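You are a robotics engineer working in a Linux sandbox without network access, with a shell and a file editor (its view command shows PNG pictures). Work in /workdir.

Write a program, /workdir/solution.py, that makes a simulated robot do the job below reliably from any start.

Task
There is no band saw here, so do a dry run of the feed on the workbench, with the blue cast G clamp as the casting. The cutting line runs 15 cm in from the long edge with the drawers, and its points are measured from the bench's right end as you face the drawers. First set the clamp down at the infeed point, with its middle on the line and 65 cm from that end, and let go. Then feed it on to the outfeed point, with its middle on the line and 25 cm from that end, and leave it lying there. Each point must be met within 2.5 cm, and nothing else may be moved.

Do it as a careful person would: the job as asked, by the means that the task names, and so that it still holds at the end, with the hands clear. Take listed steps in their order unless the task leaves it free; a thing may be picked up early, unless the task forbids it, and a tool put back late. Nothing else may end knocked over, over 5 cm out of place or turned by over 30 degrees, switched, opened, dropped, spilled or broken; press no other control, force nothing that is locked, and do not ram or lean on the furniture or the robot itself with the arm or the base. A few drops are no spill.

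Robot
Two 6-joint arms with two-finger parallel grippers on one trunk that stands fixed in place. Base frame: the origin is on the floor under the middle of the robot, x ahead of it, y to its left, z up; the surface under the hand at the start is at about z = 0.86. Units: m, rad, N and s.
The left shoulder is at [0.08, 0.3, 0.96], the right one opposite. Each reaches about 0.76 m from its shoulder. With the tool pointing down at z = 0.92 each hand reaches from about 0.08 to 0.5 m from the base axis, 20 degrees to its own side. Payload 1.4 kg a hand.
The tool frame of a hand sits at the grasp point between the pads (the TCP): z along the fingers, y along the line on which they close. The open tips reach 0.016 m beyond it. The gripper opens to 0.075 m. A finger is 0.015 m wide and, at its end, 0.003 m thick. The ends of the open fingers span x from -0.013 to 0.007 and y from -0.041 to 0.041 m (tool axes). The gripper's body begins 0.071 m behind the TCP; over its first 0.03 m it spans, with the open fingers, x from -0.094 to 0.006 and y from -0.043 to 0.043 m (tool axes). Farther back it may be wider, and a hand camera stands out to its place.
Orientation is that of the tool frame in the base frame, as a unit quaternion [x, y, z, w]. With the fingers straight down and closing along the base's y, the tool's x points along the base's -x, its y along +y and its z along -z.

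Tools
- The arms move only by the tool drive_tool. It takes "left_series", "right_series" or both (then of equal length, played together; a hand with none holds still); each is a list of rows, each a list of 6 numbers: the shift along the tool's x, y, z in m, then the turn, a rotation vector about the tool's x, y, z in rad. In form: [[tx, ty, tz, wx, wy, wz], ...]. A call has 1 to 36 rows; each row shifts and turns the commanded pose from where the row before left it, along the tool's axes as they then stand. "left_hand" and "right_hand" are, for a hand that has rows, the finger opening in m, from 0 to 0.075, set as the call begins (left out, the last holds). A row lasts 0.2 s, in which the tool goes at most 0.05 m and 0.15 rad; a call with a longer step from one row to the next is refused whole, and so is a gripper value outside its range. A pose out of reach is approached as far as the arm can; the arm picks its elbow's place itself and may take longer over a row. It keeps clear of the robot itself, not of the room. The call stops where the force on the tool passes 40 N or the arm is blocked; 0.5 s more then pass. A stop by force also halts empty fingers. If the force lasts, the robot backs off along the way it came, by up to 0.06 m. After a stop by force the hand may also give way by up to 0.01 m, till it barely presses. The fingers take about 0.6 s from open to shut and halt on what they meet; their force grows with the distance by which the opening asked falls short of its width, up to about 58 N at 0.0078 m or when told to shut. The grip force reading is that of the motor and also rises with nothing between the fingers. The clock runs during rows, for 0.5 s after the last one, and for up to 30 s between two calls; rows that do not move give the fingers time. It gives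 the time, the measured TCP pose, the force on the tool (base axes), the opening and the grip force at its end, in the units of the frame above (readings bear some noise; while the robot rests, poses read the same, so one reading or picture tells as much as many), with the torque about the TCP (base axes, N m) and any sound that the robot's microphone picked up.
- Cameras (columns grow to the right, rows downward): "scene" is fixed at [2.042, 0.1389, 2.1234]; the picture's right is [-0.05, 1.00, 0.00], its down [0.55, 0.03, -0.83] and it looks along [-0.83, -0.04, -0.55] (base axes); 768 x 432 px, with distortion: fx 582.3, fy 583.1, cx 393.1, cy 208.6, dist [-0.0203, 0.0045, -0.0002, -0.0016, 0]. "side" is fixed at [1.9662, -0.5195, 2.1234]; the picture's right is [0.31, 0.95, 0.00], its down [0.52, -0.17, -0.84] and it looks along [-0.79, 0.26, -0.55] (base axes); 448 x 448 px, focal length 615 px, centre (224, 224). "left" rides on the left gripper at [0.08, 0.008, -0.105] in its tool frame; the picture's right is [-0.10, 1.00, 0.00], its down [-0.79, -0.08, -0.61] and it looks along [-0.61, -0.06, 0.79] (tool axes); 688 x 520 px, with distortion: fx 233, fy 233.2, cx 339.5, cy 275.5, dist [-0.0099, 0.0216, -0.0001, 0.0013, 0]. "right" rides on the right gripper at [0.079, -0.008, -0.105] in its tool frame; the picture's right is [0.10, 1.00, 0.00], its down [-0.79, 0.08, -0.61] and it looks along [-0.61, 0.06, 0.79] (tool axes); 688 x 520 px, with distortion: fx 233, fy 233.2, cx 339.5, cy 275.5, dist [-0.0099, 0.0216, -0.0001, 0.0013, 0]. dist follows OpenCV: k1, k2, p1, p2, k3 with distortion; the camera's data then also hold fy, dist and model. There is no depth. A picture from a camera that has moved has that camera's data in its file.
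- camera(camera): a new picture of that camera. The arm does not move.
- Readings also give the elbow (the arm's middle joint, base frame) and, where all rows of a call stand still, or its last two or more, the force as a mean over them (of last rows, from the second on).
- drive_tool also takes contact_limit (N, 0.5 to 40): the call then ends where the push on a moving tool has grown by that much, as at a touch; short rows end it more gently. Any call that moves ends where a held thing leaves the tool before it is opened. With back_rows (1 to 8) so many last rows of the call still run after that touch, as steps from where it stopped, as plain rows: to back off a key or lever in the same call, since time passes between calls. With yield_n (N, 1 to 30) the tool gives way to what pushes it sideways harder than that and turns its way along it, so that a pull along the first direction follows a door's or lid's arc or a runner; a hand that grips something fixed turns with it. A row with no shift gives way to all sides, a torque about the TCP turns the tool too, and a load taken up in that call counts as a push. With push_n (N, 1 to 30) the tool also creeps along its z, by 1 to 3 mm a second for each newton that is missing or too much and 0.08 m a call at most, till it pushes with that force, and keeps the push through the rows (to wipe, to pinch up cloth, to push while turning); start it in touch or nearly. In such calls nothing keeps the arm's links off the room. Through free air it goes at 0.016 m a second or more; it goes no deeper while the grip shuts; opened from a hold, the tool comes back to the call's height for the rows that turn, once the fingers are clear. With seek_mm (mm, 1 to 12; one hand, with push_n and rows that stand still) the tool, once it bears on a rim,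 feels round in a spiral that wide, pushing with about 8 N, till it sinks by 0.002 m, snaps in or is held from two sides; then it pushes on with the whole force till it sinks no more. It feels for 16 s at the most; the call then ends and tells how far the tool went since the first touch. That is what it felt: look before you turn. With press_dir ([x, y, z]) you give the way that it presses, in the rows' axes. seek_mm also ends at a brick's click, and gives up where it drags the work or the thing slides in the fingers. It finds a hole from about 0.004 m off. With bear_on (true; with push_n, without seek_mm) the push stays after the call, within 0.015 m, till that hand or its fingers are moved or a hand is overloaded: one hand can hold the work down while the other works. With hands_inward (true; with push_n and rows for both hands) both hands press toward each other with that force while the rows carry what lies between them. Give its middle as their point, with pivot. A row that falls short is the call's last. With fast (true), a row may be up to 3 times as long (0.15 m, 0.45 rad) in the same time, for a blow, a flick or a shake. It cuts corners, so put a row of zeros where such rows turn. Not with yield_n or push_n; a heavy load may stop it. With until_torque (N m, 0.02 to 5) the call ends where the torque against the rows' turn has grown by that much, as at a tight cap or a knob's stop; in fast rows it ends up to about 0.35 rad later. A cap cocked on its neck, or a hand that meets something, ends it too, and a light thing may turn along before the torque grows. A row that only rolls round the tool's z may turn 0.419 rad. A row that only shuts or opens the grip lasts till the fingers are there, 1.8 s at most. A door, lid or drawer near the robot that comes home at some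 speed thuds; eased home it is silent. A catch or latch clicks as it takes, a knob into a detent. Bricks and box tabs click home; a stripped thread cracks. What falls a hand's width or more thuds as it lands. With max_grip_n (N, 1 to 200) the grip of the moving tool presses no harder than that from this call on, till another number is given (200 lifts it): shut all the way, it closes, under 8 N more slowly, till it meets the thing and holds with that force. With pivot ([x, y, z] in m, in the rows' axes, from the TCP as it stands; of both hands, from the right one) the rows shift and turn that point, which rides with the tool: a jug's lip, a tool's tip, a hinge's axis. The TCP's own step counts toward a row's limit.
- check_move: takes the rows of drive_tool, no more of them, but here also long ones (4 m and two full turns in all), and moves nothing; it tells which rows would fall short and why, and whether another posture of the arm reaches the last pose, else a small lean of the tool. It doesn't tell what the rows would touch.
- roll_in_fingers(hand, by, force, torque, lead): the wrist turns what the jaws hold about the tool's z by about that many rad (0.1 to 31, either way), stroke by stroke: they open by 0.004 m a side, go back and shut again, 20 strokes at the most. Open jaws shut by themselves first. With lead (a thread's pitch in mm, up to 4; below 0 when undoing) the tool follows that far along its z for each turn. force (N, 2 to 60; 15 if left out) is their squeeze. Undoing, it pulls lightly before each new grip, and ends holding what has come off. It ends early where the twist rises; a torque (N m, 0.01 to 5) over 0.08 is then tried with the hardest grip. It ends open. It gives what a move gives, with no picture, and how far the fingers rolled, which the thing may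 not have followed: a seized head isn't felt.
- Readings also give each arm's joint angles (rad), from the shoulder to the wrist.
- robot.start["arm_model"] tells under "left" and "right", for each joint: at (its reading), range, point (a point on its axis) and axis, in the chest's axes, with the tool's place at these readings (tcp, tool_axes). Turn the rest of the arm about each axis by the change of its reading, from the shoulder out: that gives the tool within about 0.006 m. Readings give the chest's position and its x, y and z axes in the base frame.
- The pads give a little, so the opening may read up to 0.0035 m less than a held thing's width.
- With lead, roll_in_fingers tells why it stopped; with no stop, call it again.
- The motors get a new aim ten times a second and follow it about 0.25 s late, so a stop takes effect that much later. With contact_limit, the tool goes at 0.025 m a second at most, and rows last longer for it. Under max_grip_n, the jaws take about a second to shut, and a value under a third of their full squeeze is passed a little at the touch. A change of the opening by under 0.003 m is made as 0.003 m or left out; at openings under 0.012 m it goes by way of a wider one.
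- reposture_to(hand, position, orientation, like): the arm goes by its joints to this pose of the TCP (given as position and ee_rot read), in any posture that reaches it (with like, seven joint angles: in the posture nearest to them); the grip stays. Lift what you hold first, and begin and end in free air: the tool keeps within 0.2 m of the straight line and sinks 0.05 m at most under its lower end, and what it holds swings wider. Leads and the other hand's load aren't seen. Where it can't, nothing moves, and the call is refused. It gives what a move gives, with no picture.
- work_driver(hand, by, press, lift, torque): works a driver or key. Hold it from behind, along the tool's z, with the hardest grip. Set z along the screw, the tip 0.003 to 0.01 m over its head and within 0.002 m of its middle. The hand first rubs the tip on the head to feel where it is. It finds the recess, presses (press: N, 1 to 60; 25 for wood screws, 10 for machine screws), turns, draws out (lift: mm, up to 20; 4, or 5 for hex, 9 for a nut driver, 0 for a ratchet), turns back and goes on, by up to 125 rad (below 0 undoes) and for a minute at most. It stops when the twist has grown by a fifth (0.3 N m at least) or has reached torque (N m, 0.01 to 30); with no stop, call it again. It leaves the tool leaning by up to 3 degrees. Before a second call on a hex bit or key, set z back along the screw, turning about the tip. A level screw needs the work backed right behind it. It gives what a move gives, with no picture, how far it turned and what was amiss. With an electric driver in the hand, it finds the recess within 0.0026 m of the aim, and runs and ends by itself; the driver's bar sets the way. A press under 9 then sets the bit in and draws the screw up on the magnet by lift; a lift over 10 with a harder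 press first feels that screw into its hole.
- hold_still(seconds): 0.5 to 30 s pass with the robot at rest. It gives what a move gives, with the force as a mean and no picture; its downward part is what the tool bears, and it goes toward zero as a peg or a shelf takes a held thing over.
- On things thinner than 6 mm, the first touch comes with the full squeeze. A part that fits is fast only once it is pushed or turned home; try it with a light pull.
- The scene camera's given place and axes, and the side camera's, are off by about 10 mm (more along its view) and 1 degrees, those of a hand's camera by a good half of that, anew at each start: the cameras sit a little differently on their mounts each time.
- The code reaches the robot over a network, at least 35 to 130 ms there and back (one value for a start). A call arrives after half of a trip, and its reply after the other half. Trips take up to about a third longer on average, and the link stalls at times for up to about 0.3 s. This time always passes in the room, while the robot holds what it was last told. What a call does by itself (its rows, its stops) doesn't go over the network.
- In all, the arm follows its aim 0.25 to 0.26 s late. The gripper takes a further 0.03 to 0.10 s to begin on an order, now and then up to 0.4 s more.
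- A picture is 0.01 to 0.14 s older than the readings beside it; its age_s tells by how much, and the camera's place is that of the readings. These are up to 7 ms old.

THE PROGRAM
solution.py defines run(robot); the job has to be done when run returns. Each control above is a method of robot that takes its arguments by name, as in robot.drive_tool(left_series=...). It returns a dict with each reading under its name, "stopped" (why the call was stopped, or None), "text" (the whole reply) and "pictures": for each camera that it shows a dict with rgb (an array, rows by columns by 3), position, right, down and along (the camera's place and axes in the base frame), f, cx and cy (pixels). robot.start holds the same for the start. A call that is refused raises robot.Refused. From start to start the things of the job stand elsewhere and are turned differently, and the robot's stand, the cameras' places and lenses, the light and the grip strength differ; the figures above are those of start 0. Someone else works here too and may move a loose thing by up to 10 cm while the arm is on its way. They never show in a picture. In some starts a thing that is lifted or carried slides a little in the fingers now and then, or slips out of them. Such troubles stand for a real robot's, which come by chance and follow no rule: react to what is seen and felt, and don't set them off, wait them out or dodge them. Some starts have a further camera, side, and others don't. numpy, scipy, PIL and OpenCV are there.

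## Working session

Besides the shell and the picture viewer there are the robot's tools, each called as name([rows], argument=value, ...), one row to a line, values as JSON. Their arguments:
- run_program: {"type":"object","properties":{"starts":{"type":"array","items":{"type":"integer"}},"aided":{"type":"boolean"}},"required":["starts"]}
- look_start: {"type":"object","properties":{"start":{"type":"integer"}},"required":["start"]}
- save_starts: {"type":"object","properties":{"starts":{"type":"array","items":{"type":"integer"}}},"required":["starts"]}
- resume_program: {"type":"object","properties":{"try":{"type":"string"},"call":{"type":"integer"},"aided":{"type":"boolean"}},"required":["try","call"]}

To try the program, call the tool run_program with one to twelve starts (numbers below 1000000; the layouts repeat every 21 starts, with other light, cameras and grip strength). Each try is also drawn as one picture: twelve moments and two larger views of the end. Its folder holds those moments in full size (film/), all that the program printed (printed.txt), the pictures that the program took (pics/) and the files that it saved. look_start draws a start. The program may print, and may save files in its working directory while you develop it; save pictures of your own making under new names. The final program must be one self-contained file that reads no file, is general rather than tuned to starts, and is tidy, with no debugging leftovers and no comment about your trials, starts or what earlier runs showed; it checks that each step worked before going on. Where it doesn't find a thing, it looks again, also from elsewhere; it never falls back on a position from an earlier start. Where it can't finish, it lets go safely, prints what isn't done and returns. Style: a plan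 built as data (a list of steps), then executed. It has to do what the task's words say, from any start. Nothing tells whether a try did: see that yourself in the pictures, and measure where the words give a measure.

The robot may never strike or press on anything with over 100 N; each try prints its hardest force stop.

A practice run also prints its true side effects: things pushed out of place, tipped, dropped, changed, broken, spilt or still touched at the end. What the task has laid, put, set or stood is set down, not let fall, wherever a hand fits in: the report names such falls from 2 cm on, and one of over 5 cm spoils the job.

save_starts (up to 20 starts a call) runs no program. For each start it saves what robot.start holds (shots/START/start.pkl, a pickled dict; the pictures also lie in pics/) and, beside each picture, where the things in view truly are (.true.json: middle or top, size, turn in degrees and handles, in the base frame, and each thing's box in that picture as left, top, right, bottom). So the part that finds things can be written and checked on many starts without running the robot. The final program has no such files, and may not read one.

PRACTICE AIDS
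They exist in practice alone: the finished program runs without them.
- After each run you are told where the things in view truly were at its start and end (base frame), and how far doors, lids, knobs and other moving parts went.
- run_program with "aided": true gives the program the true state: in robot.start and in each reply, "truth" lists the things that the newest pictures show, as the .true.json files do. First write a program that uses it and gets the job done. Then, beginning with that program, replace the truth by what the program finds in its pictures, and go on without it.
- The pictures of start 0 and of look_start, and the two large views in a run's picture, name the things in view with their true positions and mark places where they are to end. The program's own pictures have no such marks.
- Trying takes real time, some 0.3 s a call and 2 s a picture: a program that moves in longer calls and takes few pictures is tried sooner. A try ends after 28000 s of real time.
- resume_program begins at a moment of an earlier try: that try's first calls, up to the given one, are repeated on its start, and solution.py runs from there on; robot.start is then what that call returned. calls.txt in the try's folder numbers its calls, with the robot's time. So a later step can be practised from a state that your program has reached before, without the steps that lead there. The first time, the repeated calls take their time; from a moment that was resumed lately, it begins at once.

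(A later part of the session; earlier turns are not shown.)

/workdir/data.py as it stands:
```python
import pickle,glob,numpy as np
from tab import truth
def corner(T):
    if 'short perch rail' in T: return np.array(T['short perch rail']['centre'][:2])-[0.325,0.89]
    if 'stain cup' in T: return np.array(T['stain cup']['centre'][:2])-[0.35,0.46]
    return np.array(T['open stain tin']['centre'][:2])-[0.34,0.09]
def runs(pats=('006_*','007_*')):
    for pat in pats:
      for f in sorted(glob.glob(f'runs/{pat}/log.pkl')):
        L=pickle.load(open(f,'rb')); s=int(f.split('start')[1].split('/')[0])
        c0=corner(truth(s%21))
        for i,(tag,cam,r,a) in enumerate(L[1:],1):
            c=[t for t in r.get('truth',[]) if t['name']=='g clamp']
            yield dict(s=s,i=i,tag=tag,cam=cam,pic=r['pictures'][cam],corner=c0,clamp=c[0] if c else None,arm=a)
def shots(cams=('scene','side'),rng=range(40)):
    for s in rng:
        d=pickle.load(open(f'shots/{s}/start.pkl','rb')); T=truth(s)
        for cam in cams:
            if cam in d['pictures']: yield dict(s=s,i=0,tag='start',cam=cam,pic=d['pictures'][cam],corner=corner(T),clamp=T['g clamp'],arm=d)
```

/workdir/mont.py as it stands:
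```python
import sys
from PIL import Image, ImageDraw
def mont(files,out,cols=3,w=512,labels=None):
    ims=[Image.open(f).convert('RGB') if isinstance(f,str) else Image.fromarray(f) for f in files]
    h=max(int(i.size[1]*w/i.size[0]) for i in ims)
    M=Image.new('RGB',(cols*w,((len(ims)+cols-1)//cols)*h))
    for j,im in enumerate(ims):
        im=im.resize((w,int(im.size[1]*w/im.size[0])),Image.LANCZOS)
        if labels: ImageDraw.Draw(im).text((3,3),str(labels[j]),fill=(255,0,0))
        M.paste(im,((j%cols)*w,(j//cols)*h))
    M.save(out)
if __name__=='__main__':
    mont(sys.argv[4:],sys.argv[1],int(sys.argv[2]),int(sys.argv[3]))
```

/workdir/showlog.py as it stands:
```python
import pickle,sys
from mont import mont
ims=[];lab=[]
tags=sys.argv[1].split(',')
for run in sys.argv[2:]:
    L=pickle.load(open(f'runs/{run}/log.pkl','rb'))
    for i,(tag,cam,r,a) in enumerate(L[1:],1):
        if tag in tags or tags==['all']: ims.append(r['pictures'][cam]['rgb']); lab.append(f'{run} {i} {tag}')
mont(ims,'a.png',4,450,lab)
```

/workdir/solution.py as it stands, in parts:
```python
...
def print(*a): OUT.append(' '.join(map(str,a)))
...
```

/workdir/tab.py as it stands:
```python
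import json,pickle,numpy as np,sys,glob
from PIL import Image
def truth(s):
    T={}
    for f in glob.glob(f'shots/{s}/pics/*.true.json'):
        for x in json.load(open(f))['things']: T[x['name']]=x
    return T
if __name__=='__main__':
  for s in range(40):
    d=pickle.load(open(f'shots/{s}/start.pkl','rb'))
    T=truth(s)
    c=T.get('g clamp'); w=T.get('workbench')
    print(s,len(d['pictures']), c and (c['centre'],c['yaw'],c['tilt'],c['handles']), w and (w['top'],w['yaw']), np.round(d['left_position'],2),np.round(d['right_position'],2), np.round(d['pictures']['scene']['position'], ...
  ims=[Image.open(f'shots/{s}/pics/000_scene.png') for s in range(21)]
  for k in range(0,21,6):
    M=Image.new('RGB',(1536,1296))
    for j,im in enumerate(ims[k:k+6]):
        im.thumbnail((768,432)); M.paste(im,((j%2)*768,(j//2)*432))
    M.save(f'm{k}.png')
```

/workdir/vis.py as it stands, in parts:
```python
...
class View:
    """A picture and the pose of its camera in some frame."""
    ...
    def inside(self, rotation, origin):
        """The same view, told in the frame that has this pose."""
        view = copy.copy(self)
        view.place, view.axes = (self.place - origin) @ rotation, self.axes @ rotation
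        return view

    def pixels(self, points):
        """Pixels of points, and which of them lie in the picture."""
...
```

View /workdir/a.png

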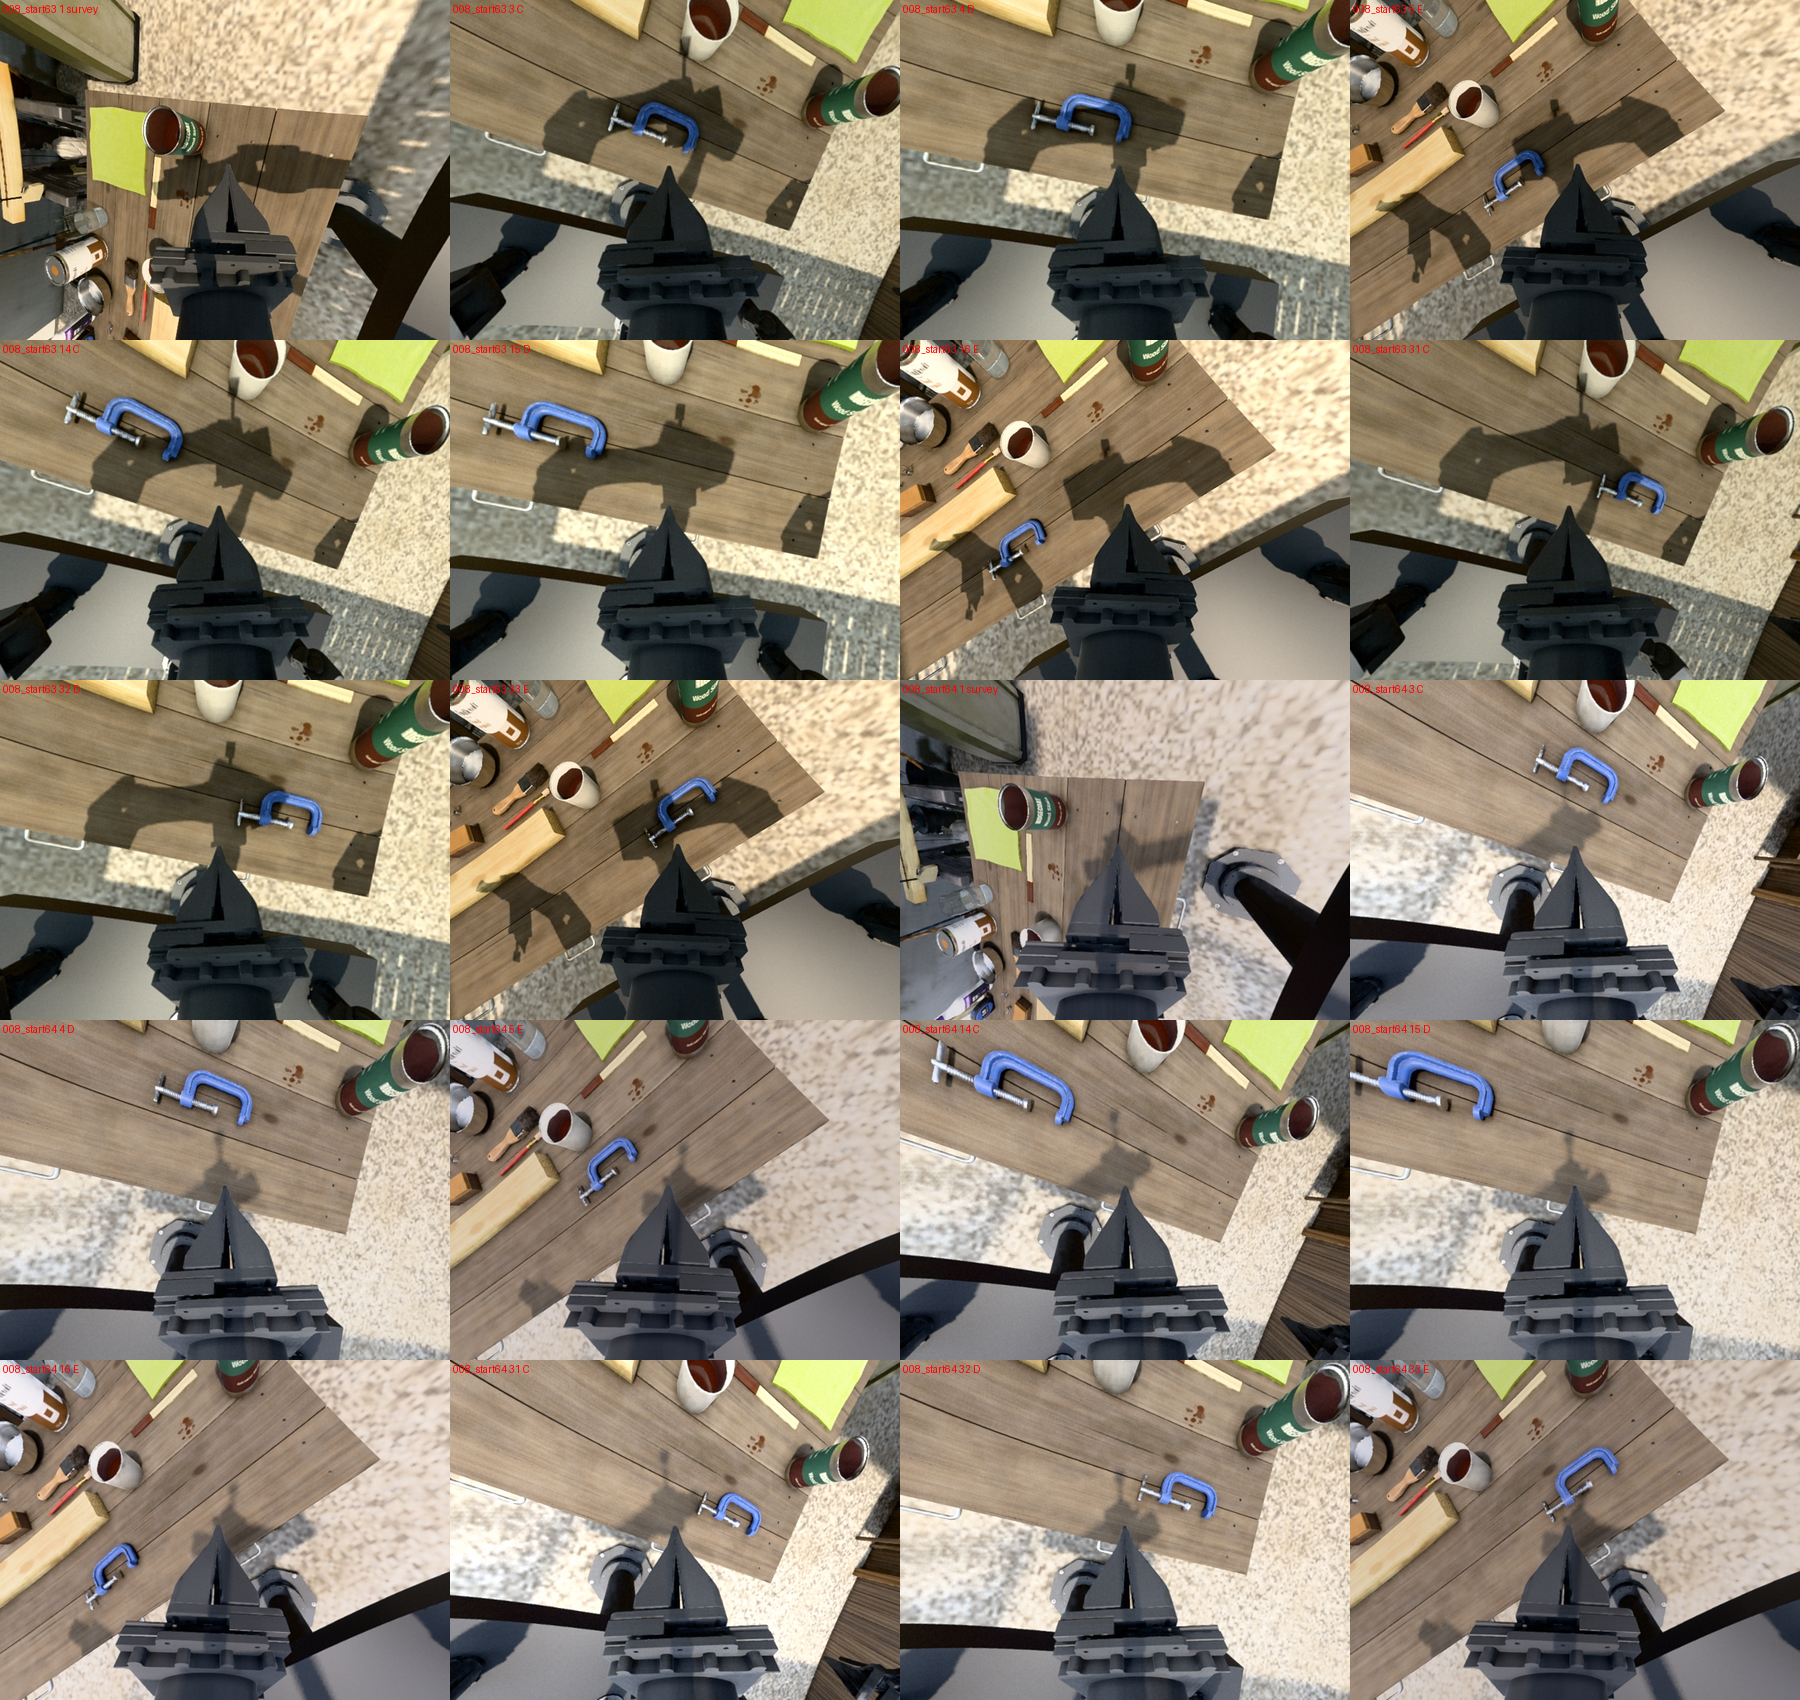

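```bash
cd /workdir; sed -i "s/def runs(pats=('006_\*','007_\*'))/def runs(pats=('006_*','007_*','008_*'))/" data.py; python3 t2.py C,D,E
```

```text
63 C [7. 4. 8.] [ 4.5 -0.1 -2. ] [104, 171, 187, 135, 78, 9, 0] sd [0.9 2.7 0.9] 27.48 17.45 103.86 21.94 -0.0 0.2
63 D [7. 3. 7.] [ 5.  -0.8 -1.9] [101, 166, 177, 137, 33, 0, 0] sd [0.8 2.3 1. ] 24.29 13.06 101.54 22.15 -0.01 0.2
63 E [ -1. -30.  -1.] [ 3.2 -2.7  2.2] [76, 60, 206, 23, 64, 43, 32] sd [0.7 2.4 1.9] 19.41 18.28 76.63 11.81 0.02 0.2
64 C [-2.  2.  6.] [-0.9 -0.3 -0.4] [86, 147, 188, 124, 85, 8, 0] sd [0.9 2.9 1. ] 27.8 17.11 84.72 14.24 0.0 0.2
64 D [-3.  1.  4.] [-0.8 -0.3 -0.4] [98, 149, 183, 124, 37, 0, 0] sd [0.7 2.6 1.1] 24.39 13.74 96.59 13.86 -0.0 0.2
64 E [-9. -2.  0.] [ 2.4 -2.1 -0.9] [70, 150, 225, 124, 73, 94, 36] sd [0.5 1.5 1.1] 32.62 18.26 70.2 4.16 0.0 0.2
71 C [-5.  7. -9.] [0.2 0.8 2. ] [91, 149, 196, 133, 64, 6, 0] sd [0.8 2.9 1. ] 26.96 14.64 90.57 14.76 0.01 0.2
71 D [ -3.   8. -10.] [0.4 0.3 1.9] [96, 153, 195, 126, 33, 0, 0] sd [0.7 2.5 1. ] 24.78 11.93 96.28 17.77 0.05 0.2
71 E [-5.  4. -5.] [-0.5  1.6  1.5] [66, 156, 225, 130, 83, 55, 0] sd [0.5 1.6 1.1] 30.99 19.42 66.0 5.4 0.0 0.2
74 C [  1.  19. -18.] [0.5 1.7 5.8] [92, 162, 200, 140, 94, 3, 0] sd [0.8 2.8 0.9] 27.44 15.6 90.53 24.35 0.04 0.2
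74 D [  5.  21. -18.] [0.3 0.7 5.5] [102, 158, 202, 133, 47, 0, 0] sd [0.6 2.4 0.9] 24.09 14.29 101.6 26.98 0.01 0.2
74 E [-7.  1. -4.] [-1.8  2.9  3.8] [67, 161, 223, 126, 56, 25, 0] sd [0.6 1.7 1.1] 29.0 13.43 67.68 6.3 0.02 0.2
81 C [-3.  1. -5.] [-0.  -0.4  1.6] [93, 150, 190, 127, 79, 8, 0] sd [0.8 2.8 1. ] 27.2 15.67 91.38 15.84 0.03 0.2
81 D [-3.  2. -7.] [-0.1 -0.7  1.4] [95, 167, 190, 121, 33, 0, 0] sd [0.7 2.5 1. ] 24.58 16.19 95.95 14.28 0.02 0.2
81 E [ 7.  5. -1.] [-2.9  0.3  0.7] [79, 186, 218, 135, 95, 77, 0] sd [0.5 1.5 0.9] 32.8 24.01 79.84 8.77 -0.0 0.2
```

View /workdir/a.png

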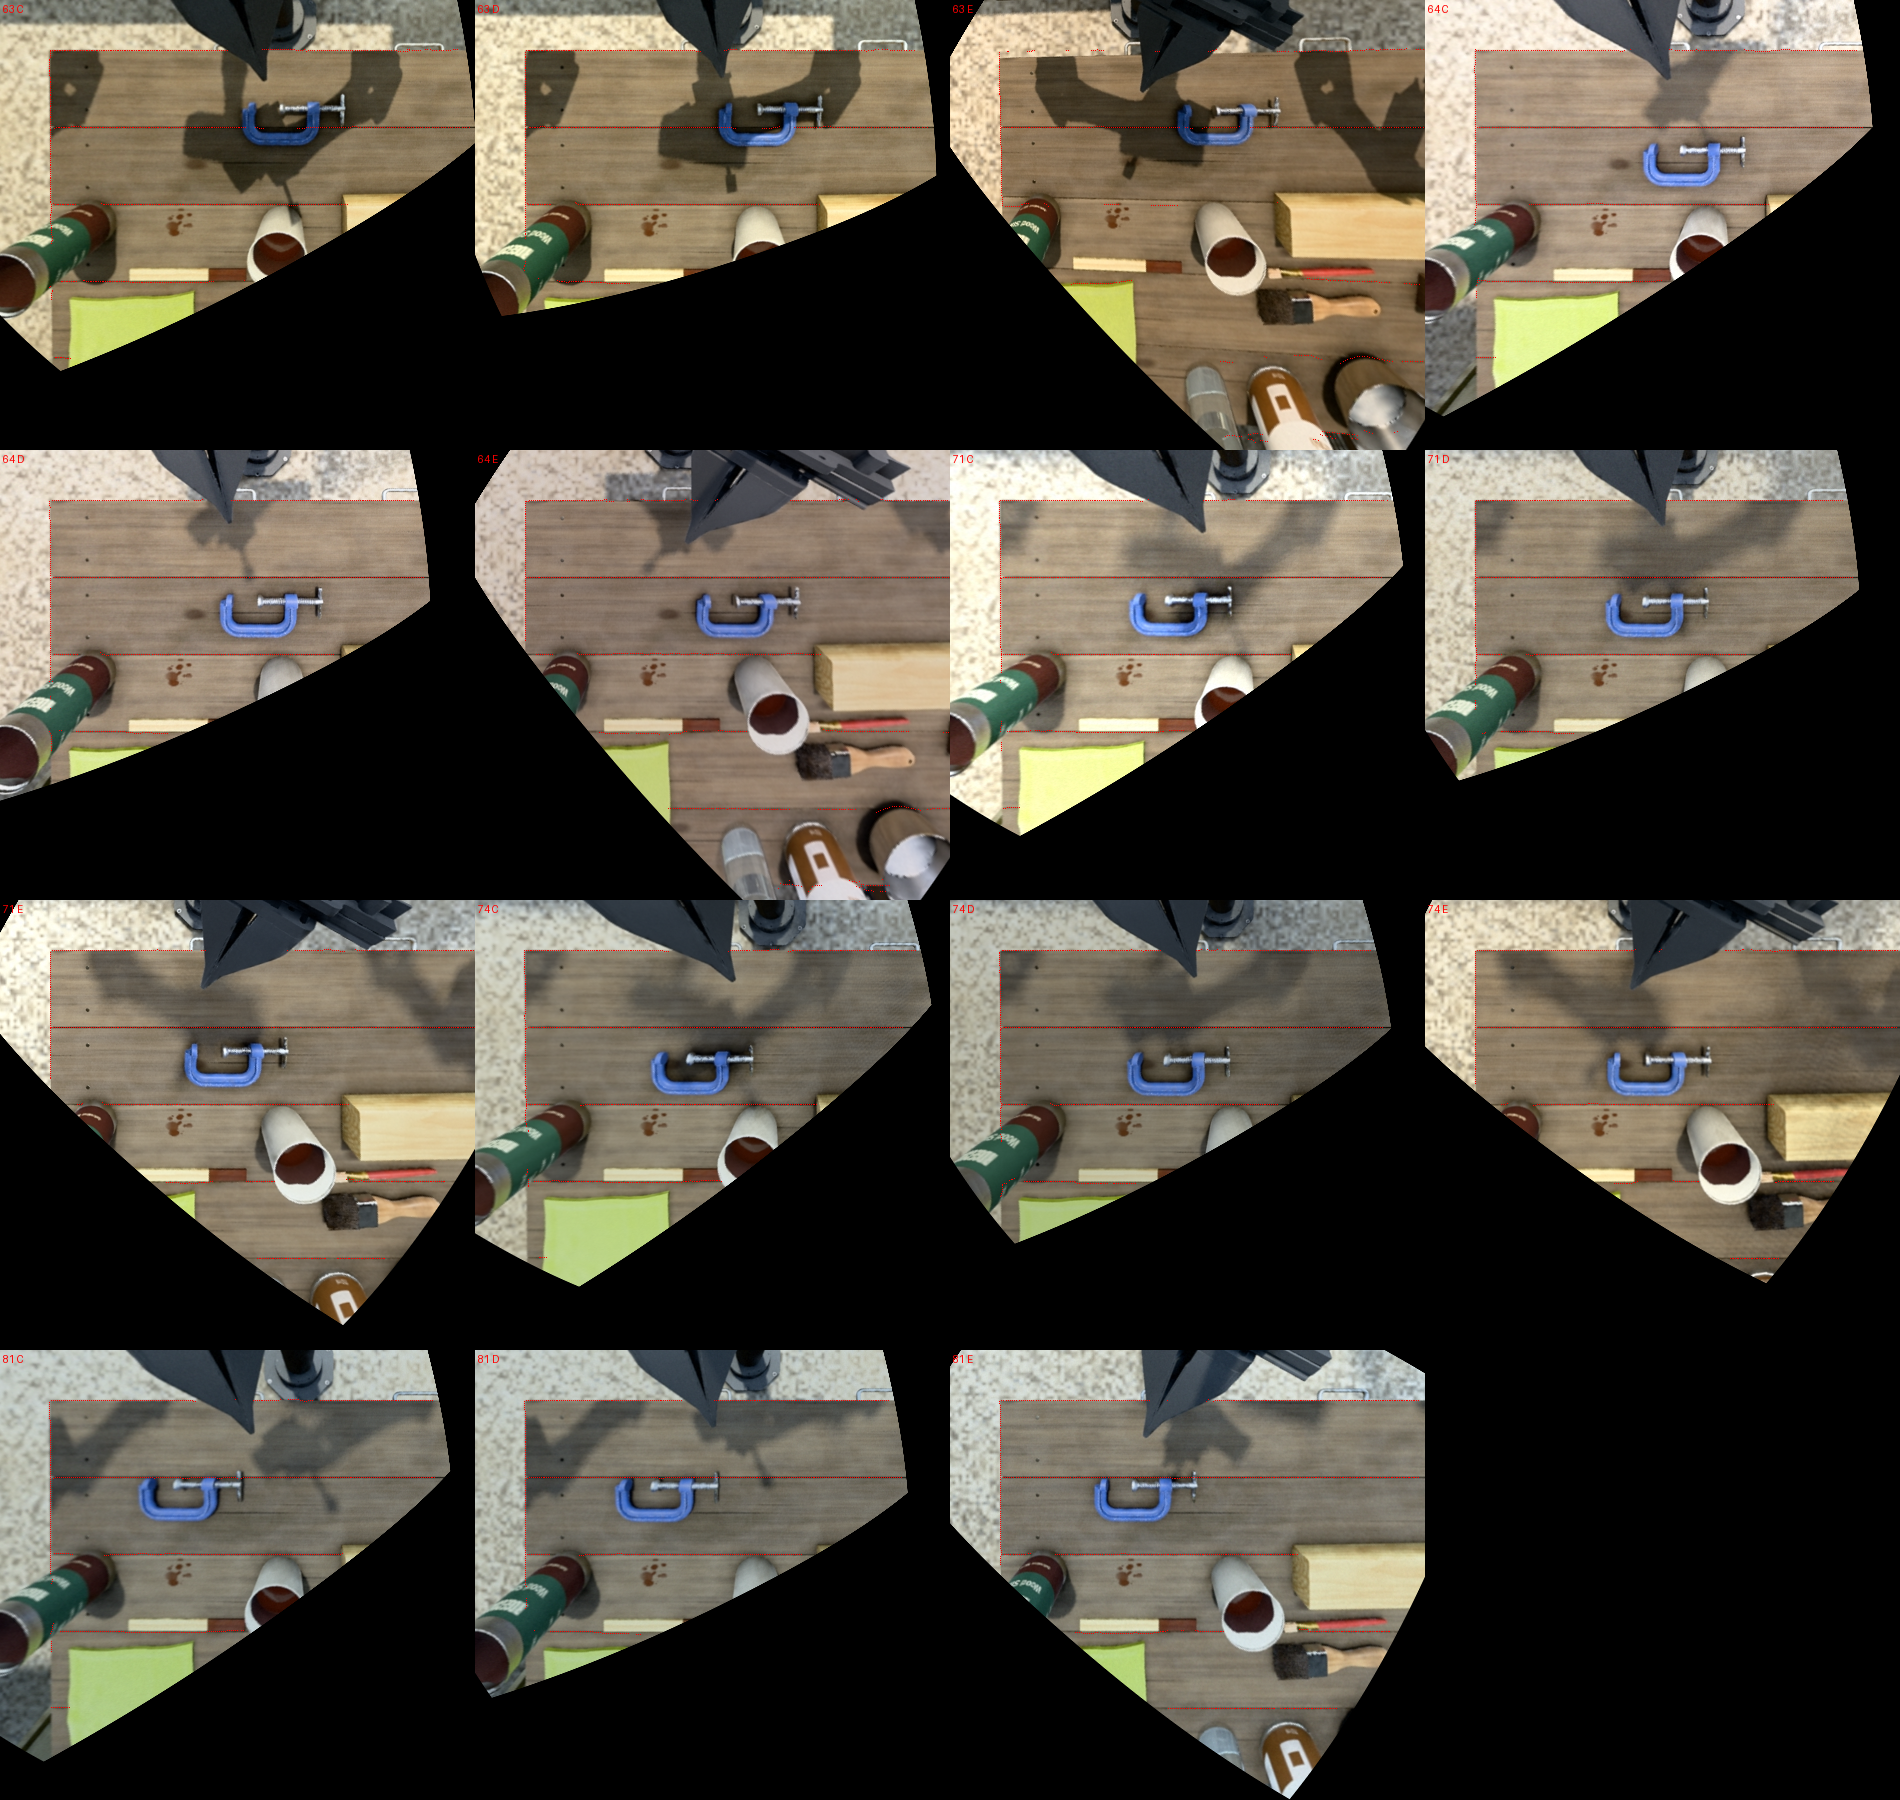

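```bash
cd /workdir; python3 showlog.py hover,low,down,placed 008_start63 008_start74
```

```text
(no output)
```

View /workdir/a.png

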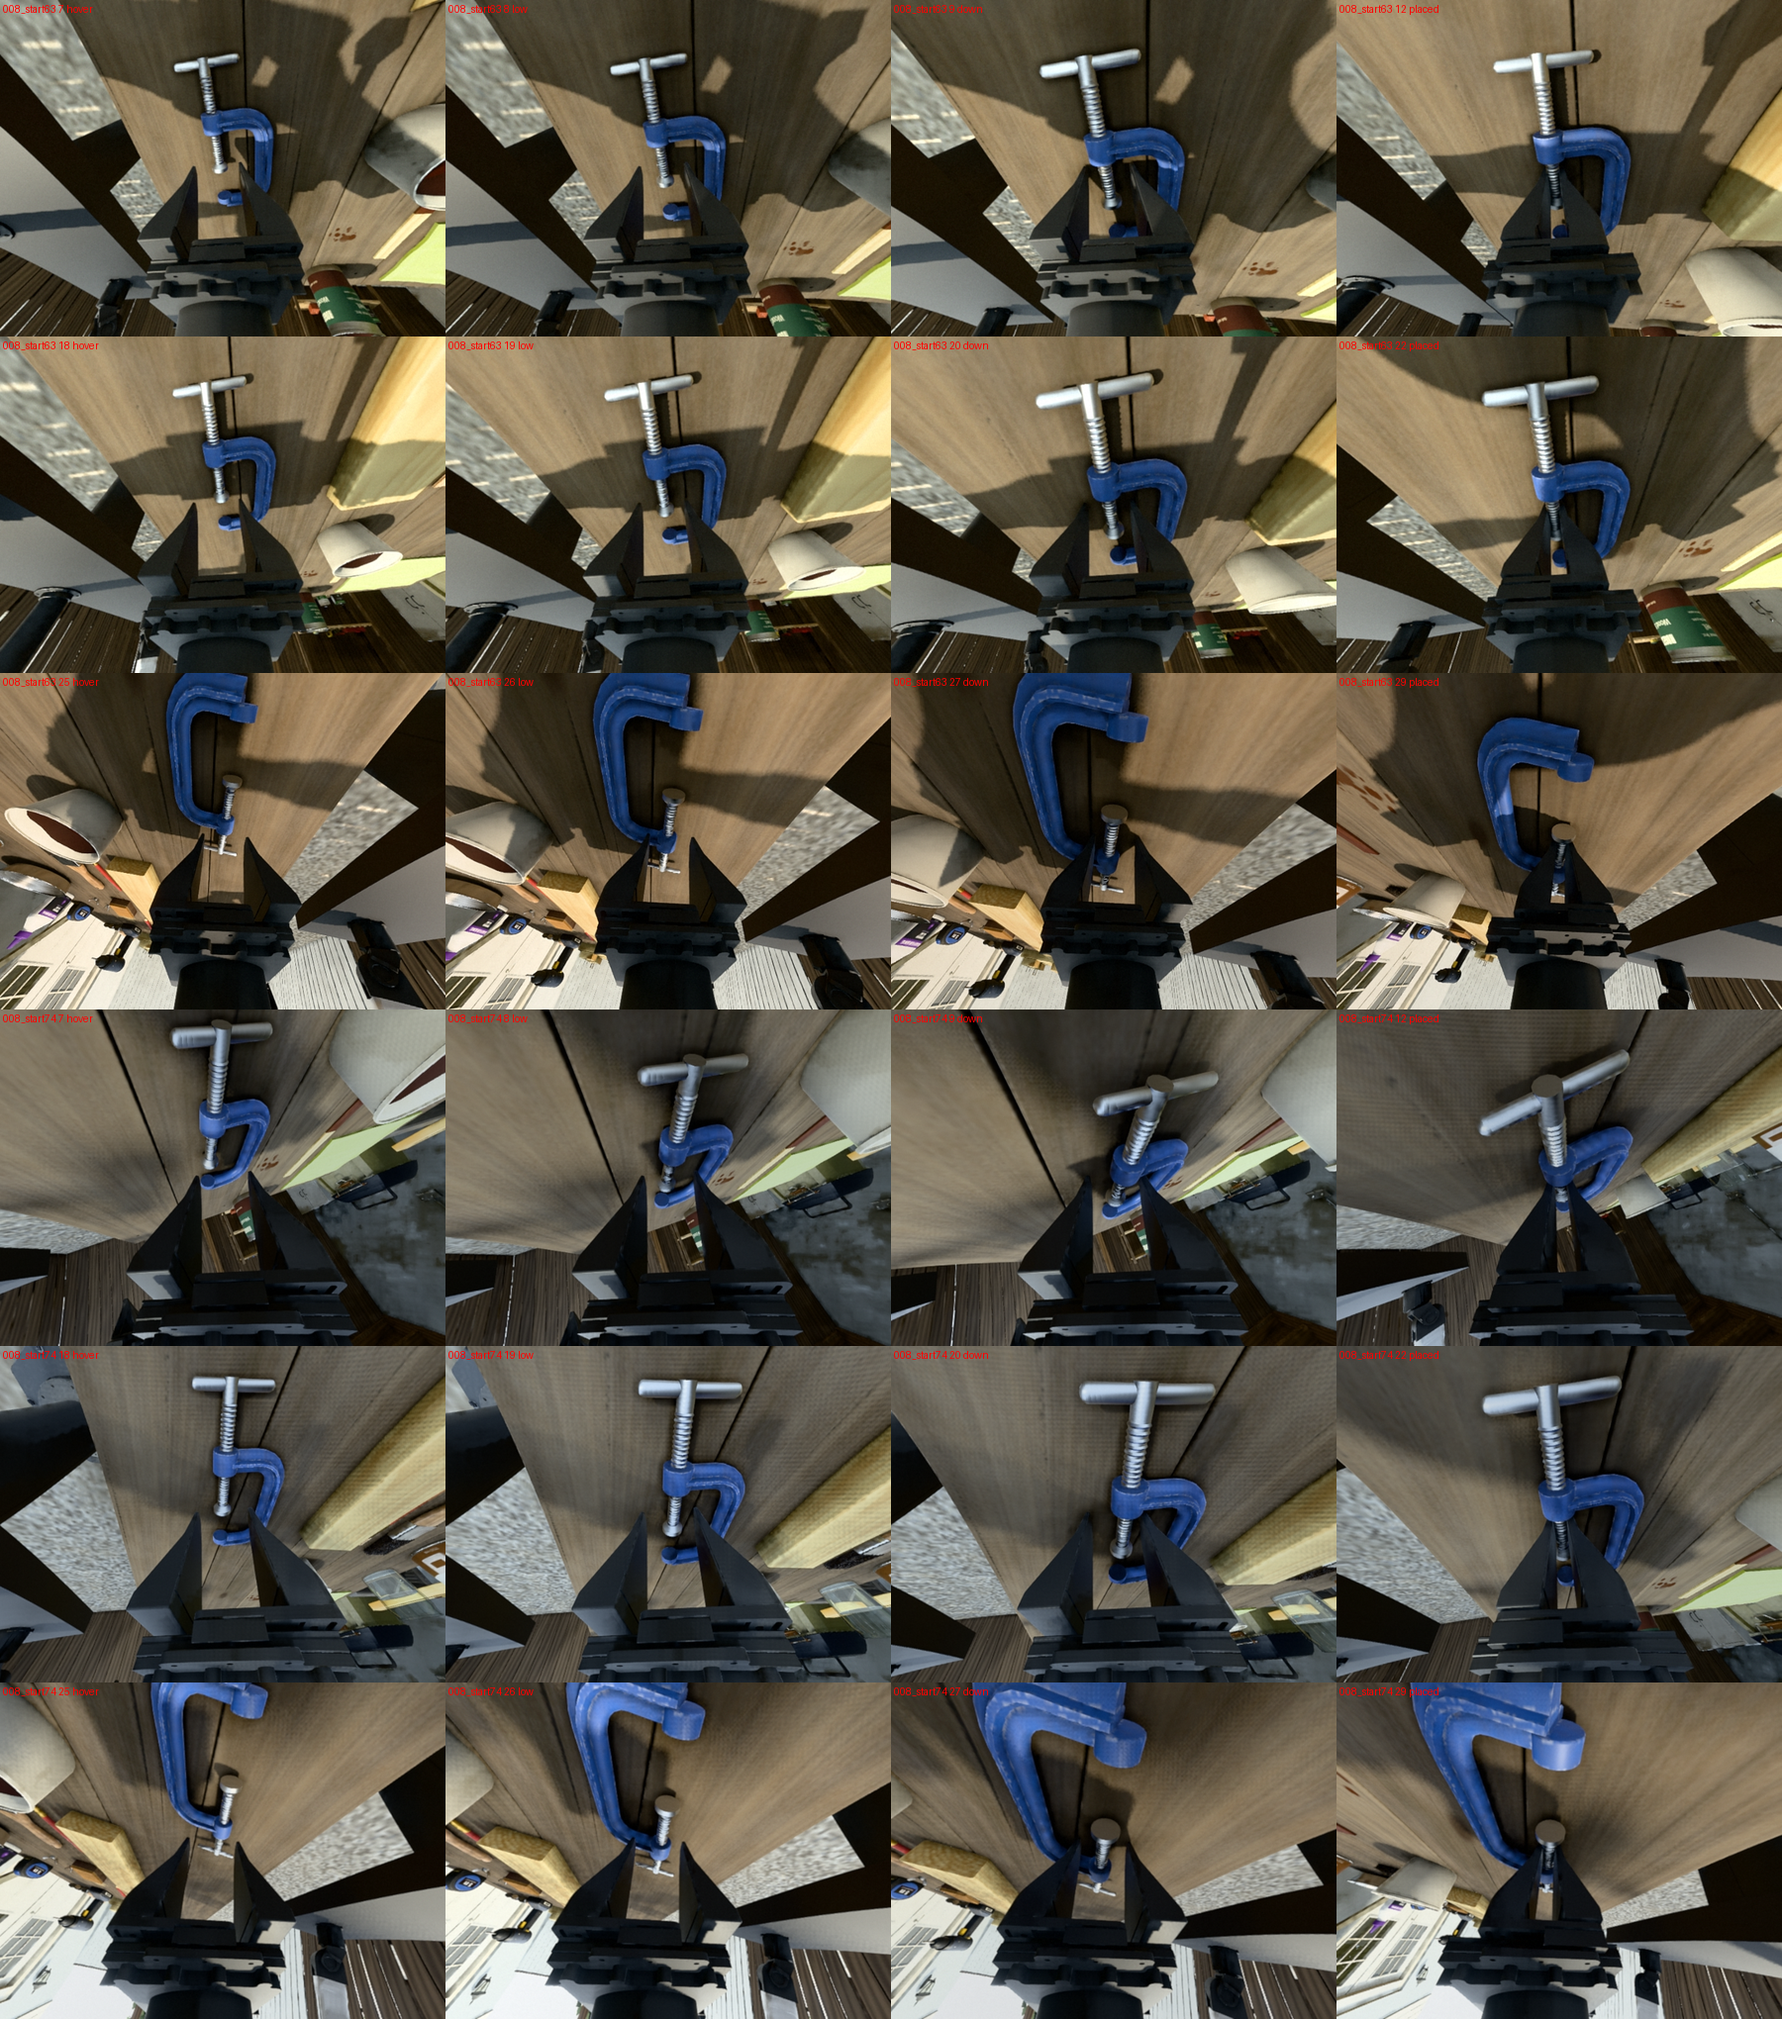

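```bash
cd /workdir; cat > t3.py <<'EOF'
import data,numpy as np,cv2,sys
from mont import mont
ims=[];lab=[]
seen=set()
for d in data.runs():
    key=(d['s'],d['cam'])
    if d['tag'] in('low','hover') and key not in seen:
        seen.add(key)
        rgb=cv2.GaussianBlur(d['pic']['rgb'].astype(np.float32),(0,0),0.8)
        R,G,B=rgb.transpose(2,0,1)
        b=(B-R)/(B+R+40)
        o=d['pic']['rgb'].copy()
        o[b>0.12]=(0,160,0);o[b>0.2]=(255,255,0);o[b>0.28]=(255,0,0)
        ims.append(o);lab.append(f"{d['s']} {d['cam']} f{d['pic']['f']:.0f} {o.shape[1]}x{o.shape[0]}")
print(len(ims))
mont(ims,'a.png',6,320,lab)
EOF
python3 t3.py
```

```text
22
```

View /workdir/a.png

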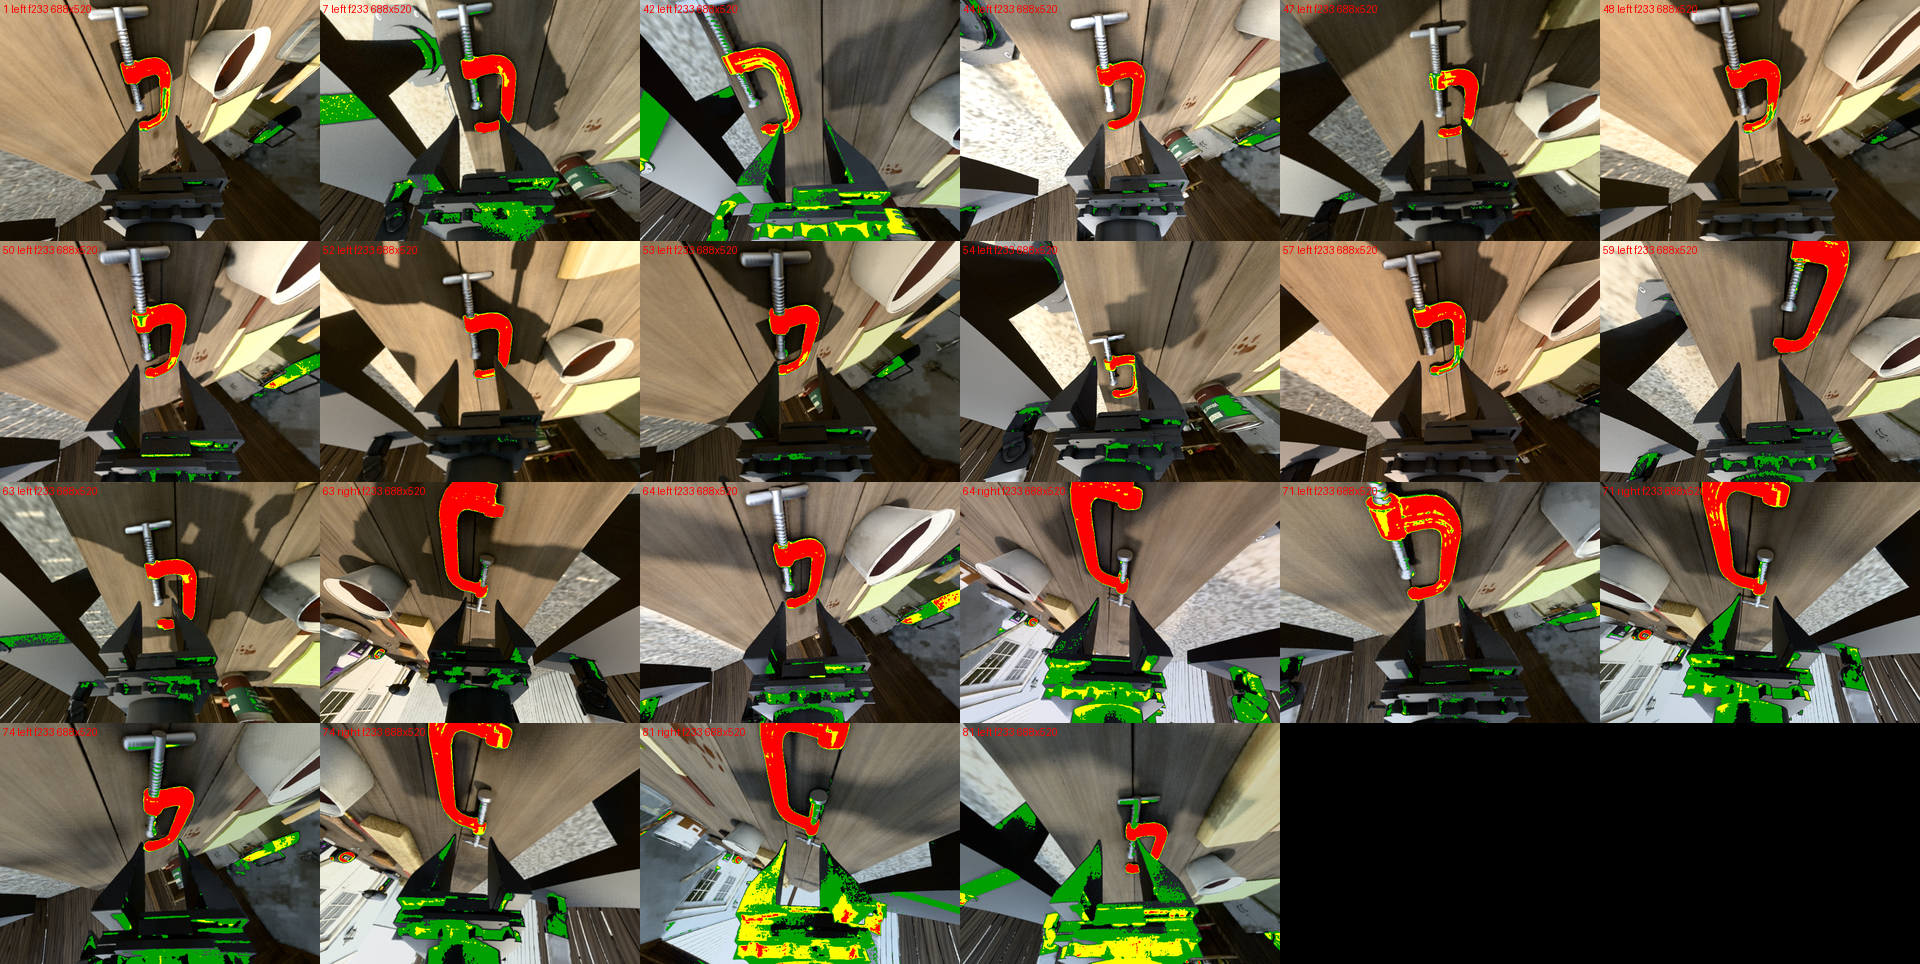

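```bash
cd /workdir; cat > t4.py <<'EOF'
import data,numpy as np,cv2,sys
from mont import mont
want={(71,'left','hover'):(120,0,480,300),(63,'right','placed'):(160,40,520,340),(74,'right','low'):(160,0,520,300),(64,'left','D'):None,(42,'left','hover'):(100,40,460,340),(64,'right','after'):(160,0,520,300)}
ims=[];lab=[]
for d in data.runs():
    k=(d['s'],d['cam'],d['tag'])
    if k in want and (k[2]!='D' or d['i']>10):
        b=want.pop(k) or (0,20,240,220)
        im=d['pic']['rgb'][b[1]:b[3],b[0]:b[2]].astype(float); im=(255*(im/255)**0.7).astype(np.uint8)
        ims.append(im);lab.append(k)
mont(ims,'a.png',3,620,lab)
EOF
python3 t4.py; python3 - <<'EOF'
import data,numpy as np
from scipy.spatial.transform import Rotation as Ro
seen=set()
for d in data.runs():
    if d['cam']=='left' and d['s'] not in seen and d['arm']:
        seen.add(d['s']);a=d['arm'];R=Ro.from_quat(a['left_ee_rot']).as_matrix()
        print(d['s'],((np.array(d['pic']['position'])-a['left_position'])@R).round(3),(np.array(d['pic']['along'])@R).round(2),d['pic']['f'])
EOF
```

```text
1 [ 0.079  0.007 -0.104] [-0.61 -0.06  0.79] 233.0
7 [ 0.08   0.008 -0.104] [-0.61 -0.06  0.79] 233.0
42 [ 0.079  0.008 -0.105] [-0.61 -0.06  0.79] 233.0
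44 [ 0.08   0.009 -0.104] [-0.61 -0.06  0.79] 233.0
47 [ 0.08   0.008 -0.104] [-0.61 -0.06  0.79] 233.0
48 [ 0.08   0.008 -0.105] [-0.61 -0.06  0.79] 233.0
50 [ 0.079  0.008 -0.104] [-0.61 -0.06  0.79] 233.0
52 [ 0.079  0.008 -0.104] [-0.61 -0.06  0.79] 233.0
53 [ 0.079  0.008 -0.104] [-0.61 -0.06  0.79] 233.0
54 [ 0.079  0.007 -0.105] [-0.61 -0.06  0.79] 233.0
57 [ 0.08   0.007 -0.104] [-0.61 -0.06  0.79] 233.0
59 [ 0.079  0.008 -0.104] [-0.61 -0.06  0.79] 233.0
63 [ 0.078  0.008 -0.105] [-0.61 -0.06  0.79] 233.0
64 [ 0.079  0.007 -0.105] [-0.61 -0.06  0.79] 233.0
71 [ 0.08   0.008 -0.104] [-0.61 -0.06  0.79] 233.0
74 [ 0.079  0.009 -0.104] [-0.61 -0.06  0.79] 233.0
81 [ 0.078  0.008 -0.105] [-0.61 -0.06  0.79] 233.0
```

View /workdir/a.png

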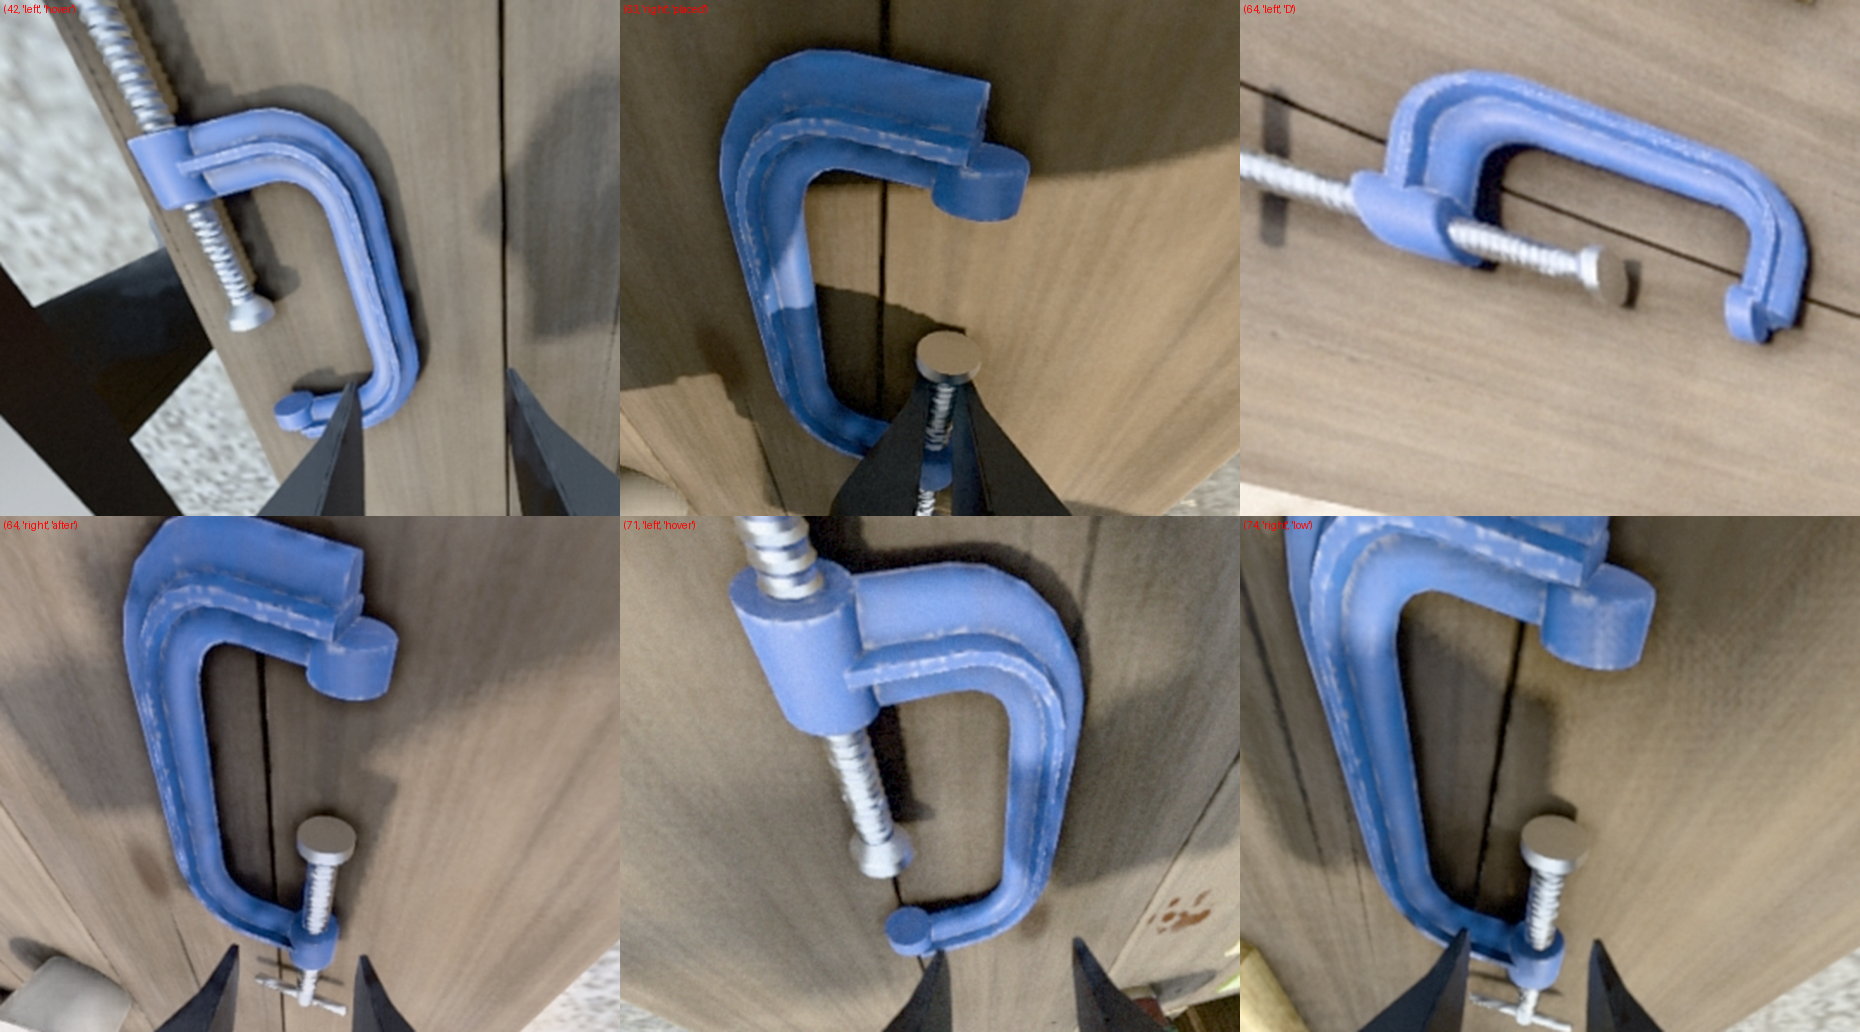

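```bash
cd /workdir; cat > t5.py <<'EOF'
import data,numpy as np,cv2,sys
from vis import *
from mont import mont
ims=[];lab=[]
for d in data.shots(('left','right'),range(6)):
    a=d['arm'];c=d['cam'];R=Rotation.from_quat(a[c+'_ee_rot']).as_matrix()
    v=View(d['pic']).inside(R,np.array(a[c+'_position']))
    im=cv2.resize((255*(d['pic']['rgb']/255)**0.6).astype(np.uint8),None,fx=2,fy=2,interpolation=cv2.INTER_CUBIC)
    P=np.array([[x,s*y,z] for s in(-1,1) for x,y,z in((0.004,0.0375,0.016),(0.007,0.0375,0),(0.007,0.0375,-0.02),(0.007,0.0375,-0.04),(0.007,0.0375,-0.06))])
    u,w,_=v.pixels(P)
    for p in zip(u,w): cv2.circle(im,(int(p[0]*2),int(p[1]*2)),3,(255,0,0),-1)
    ims.append(im[440:940,300:1060]);lab.append((d['s'],c))
mont(ims,'a.png',3,620,lab)
EOF
python3 t5.py
```

```text
(no output)
```

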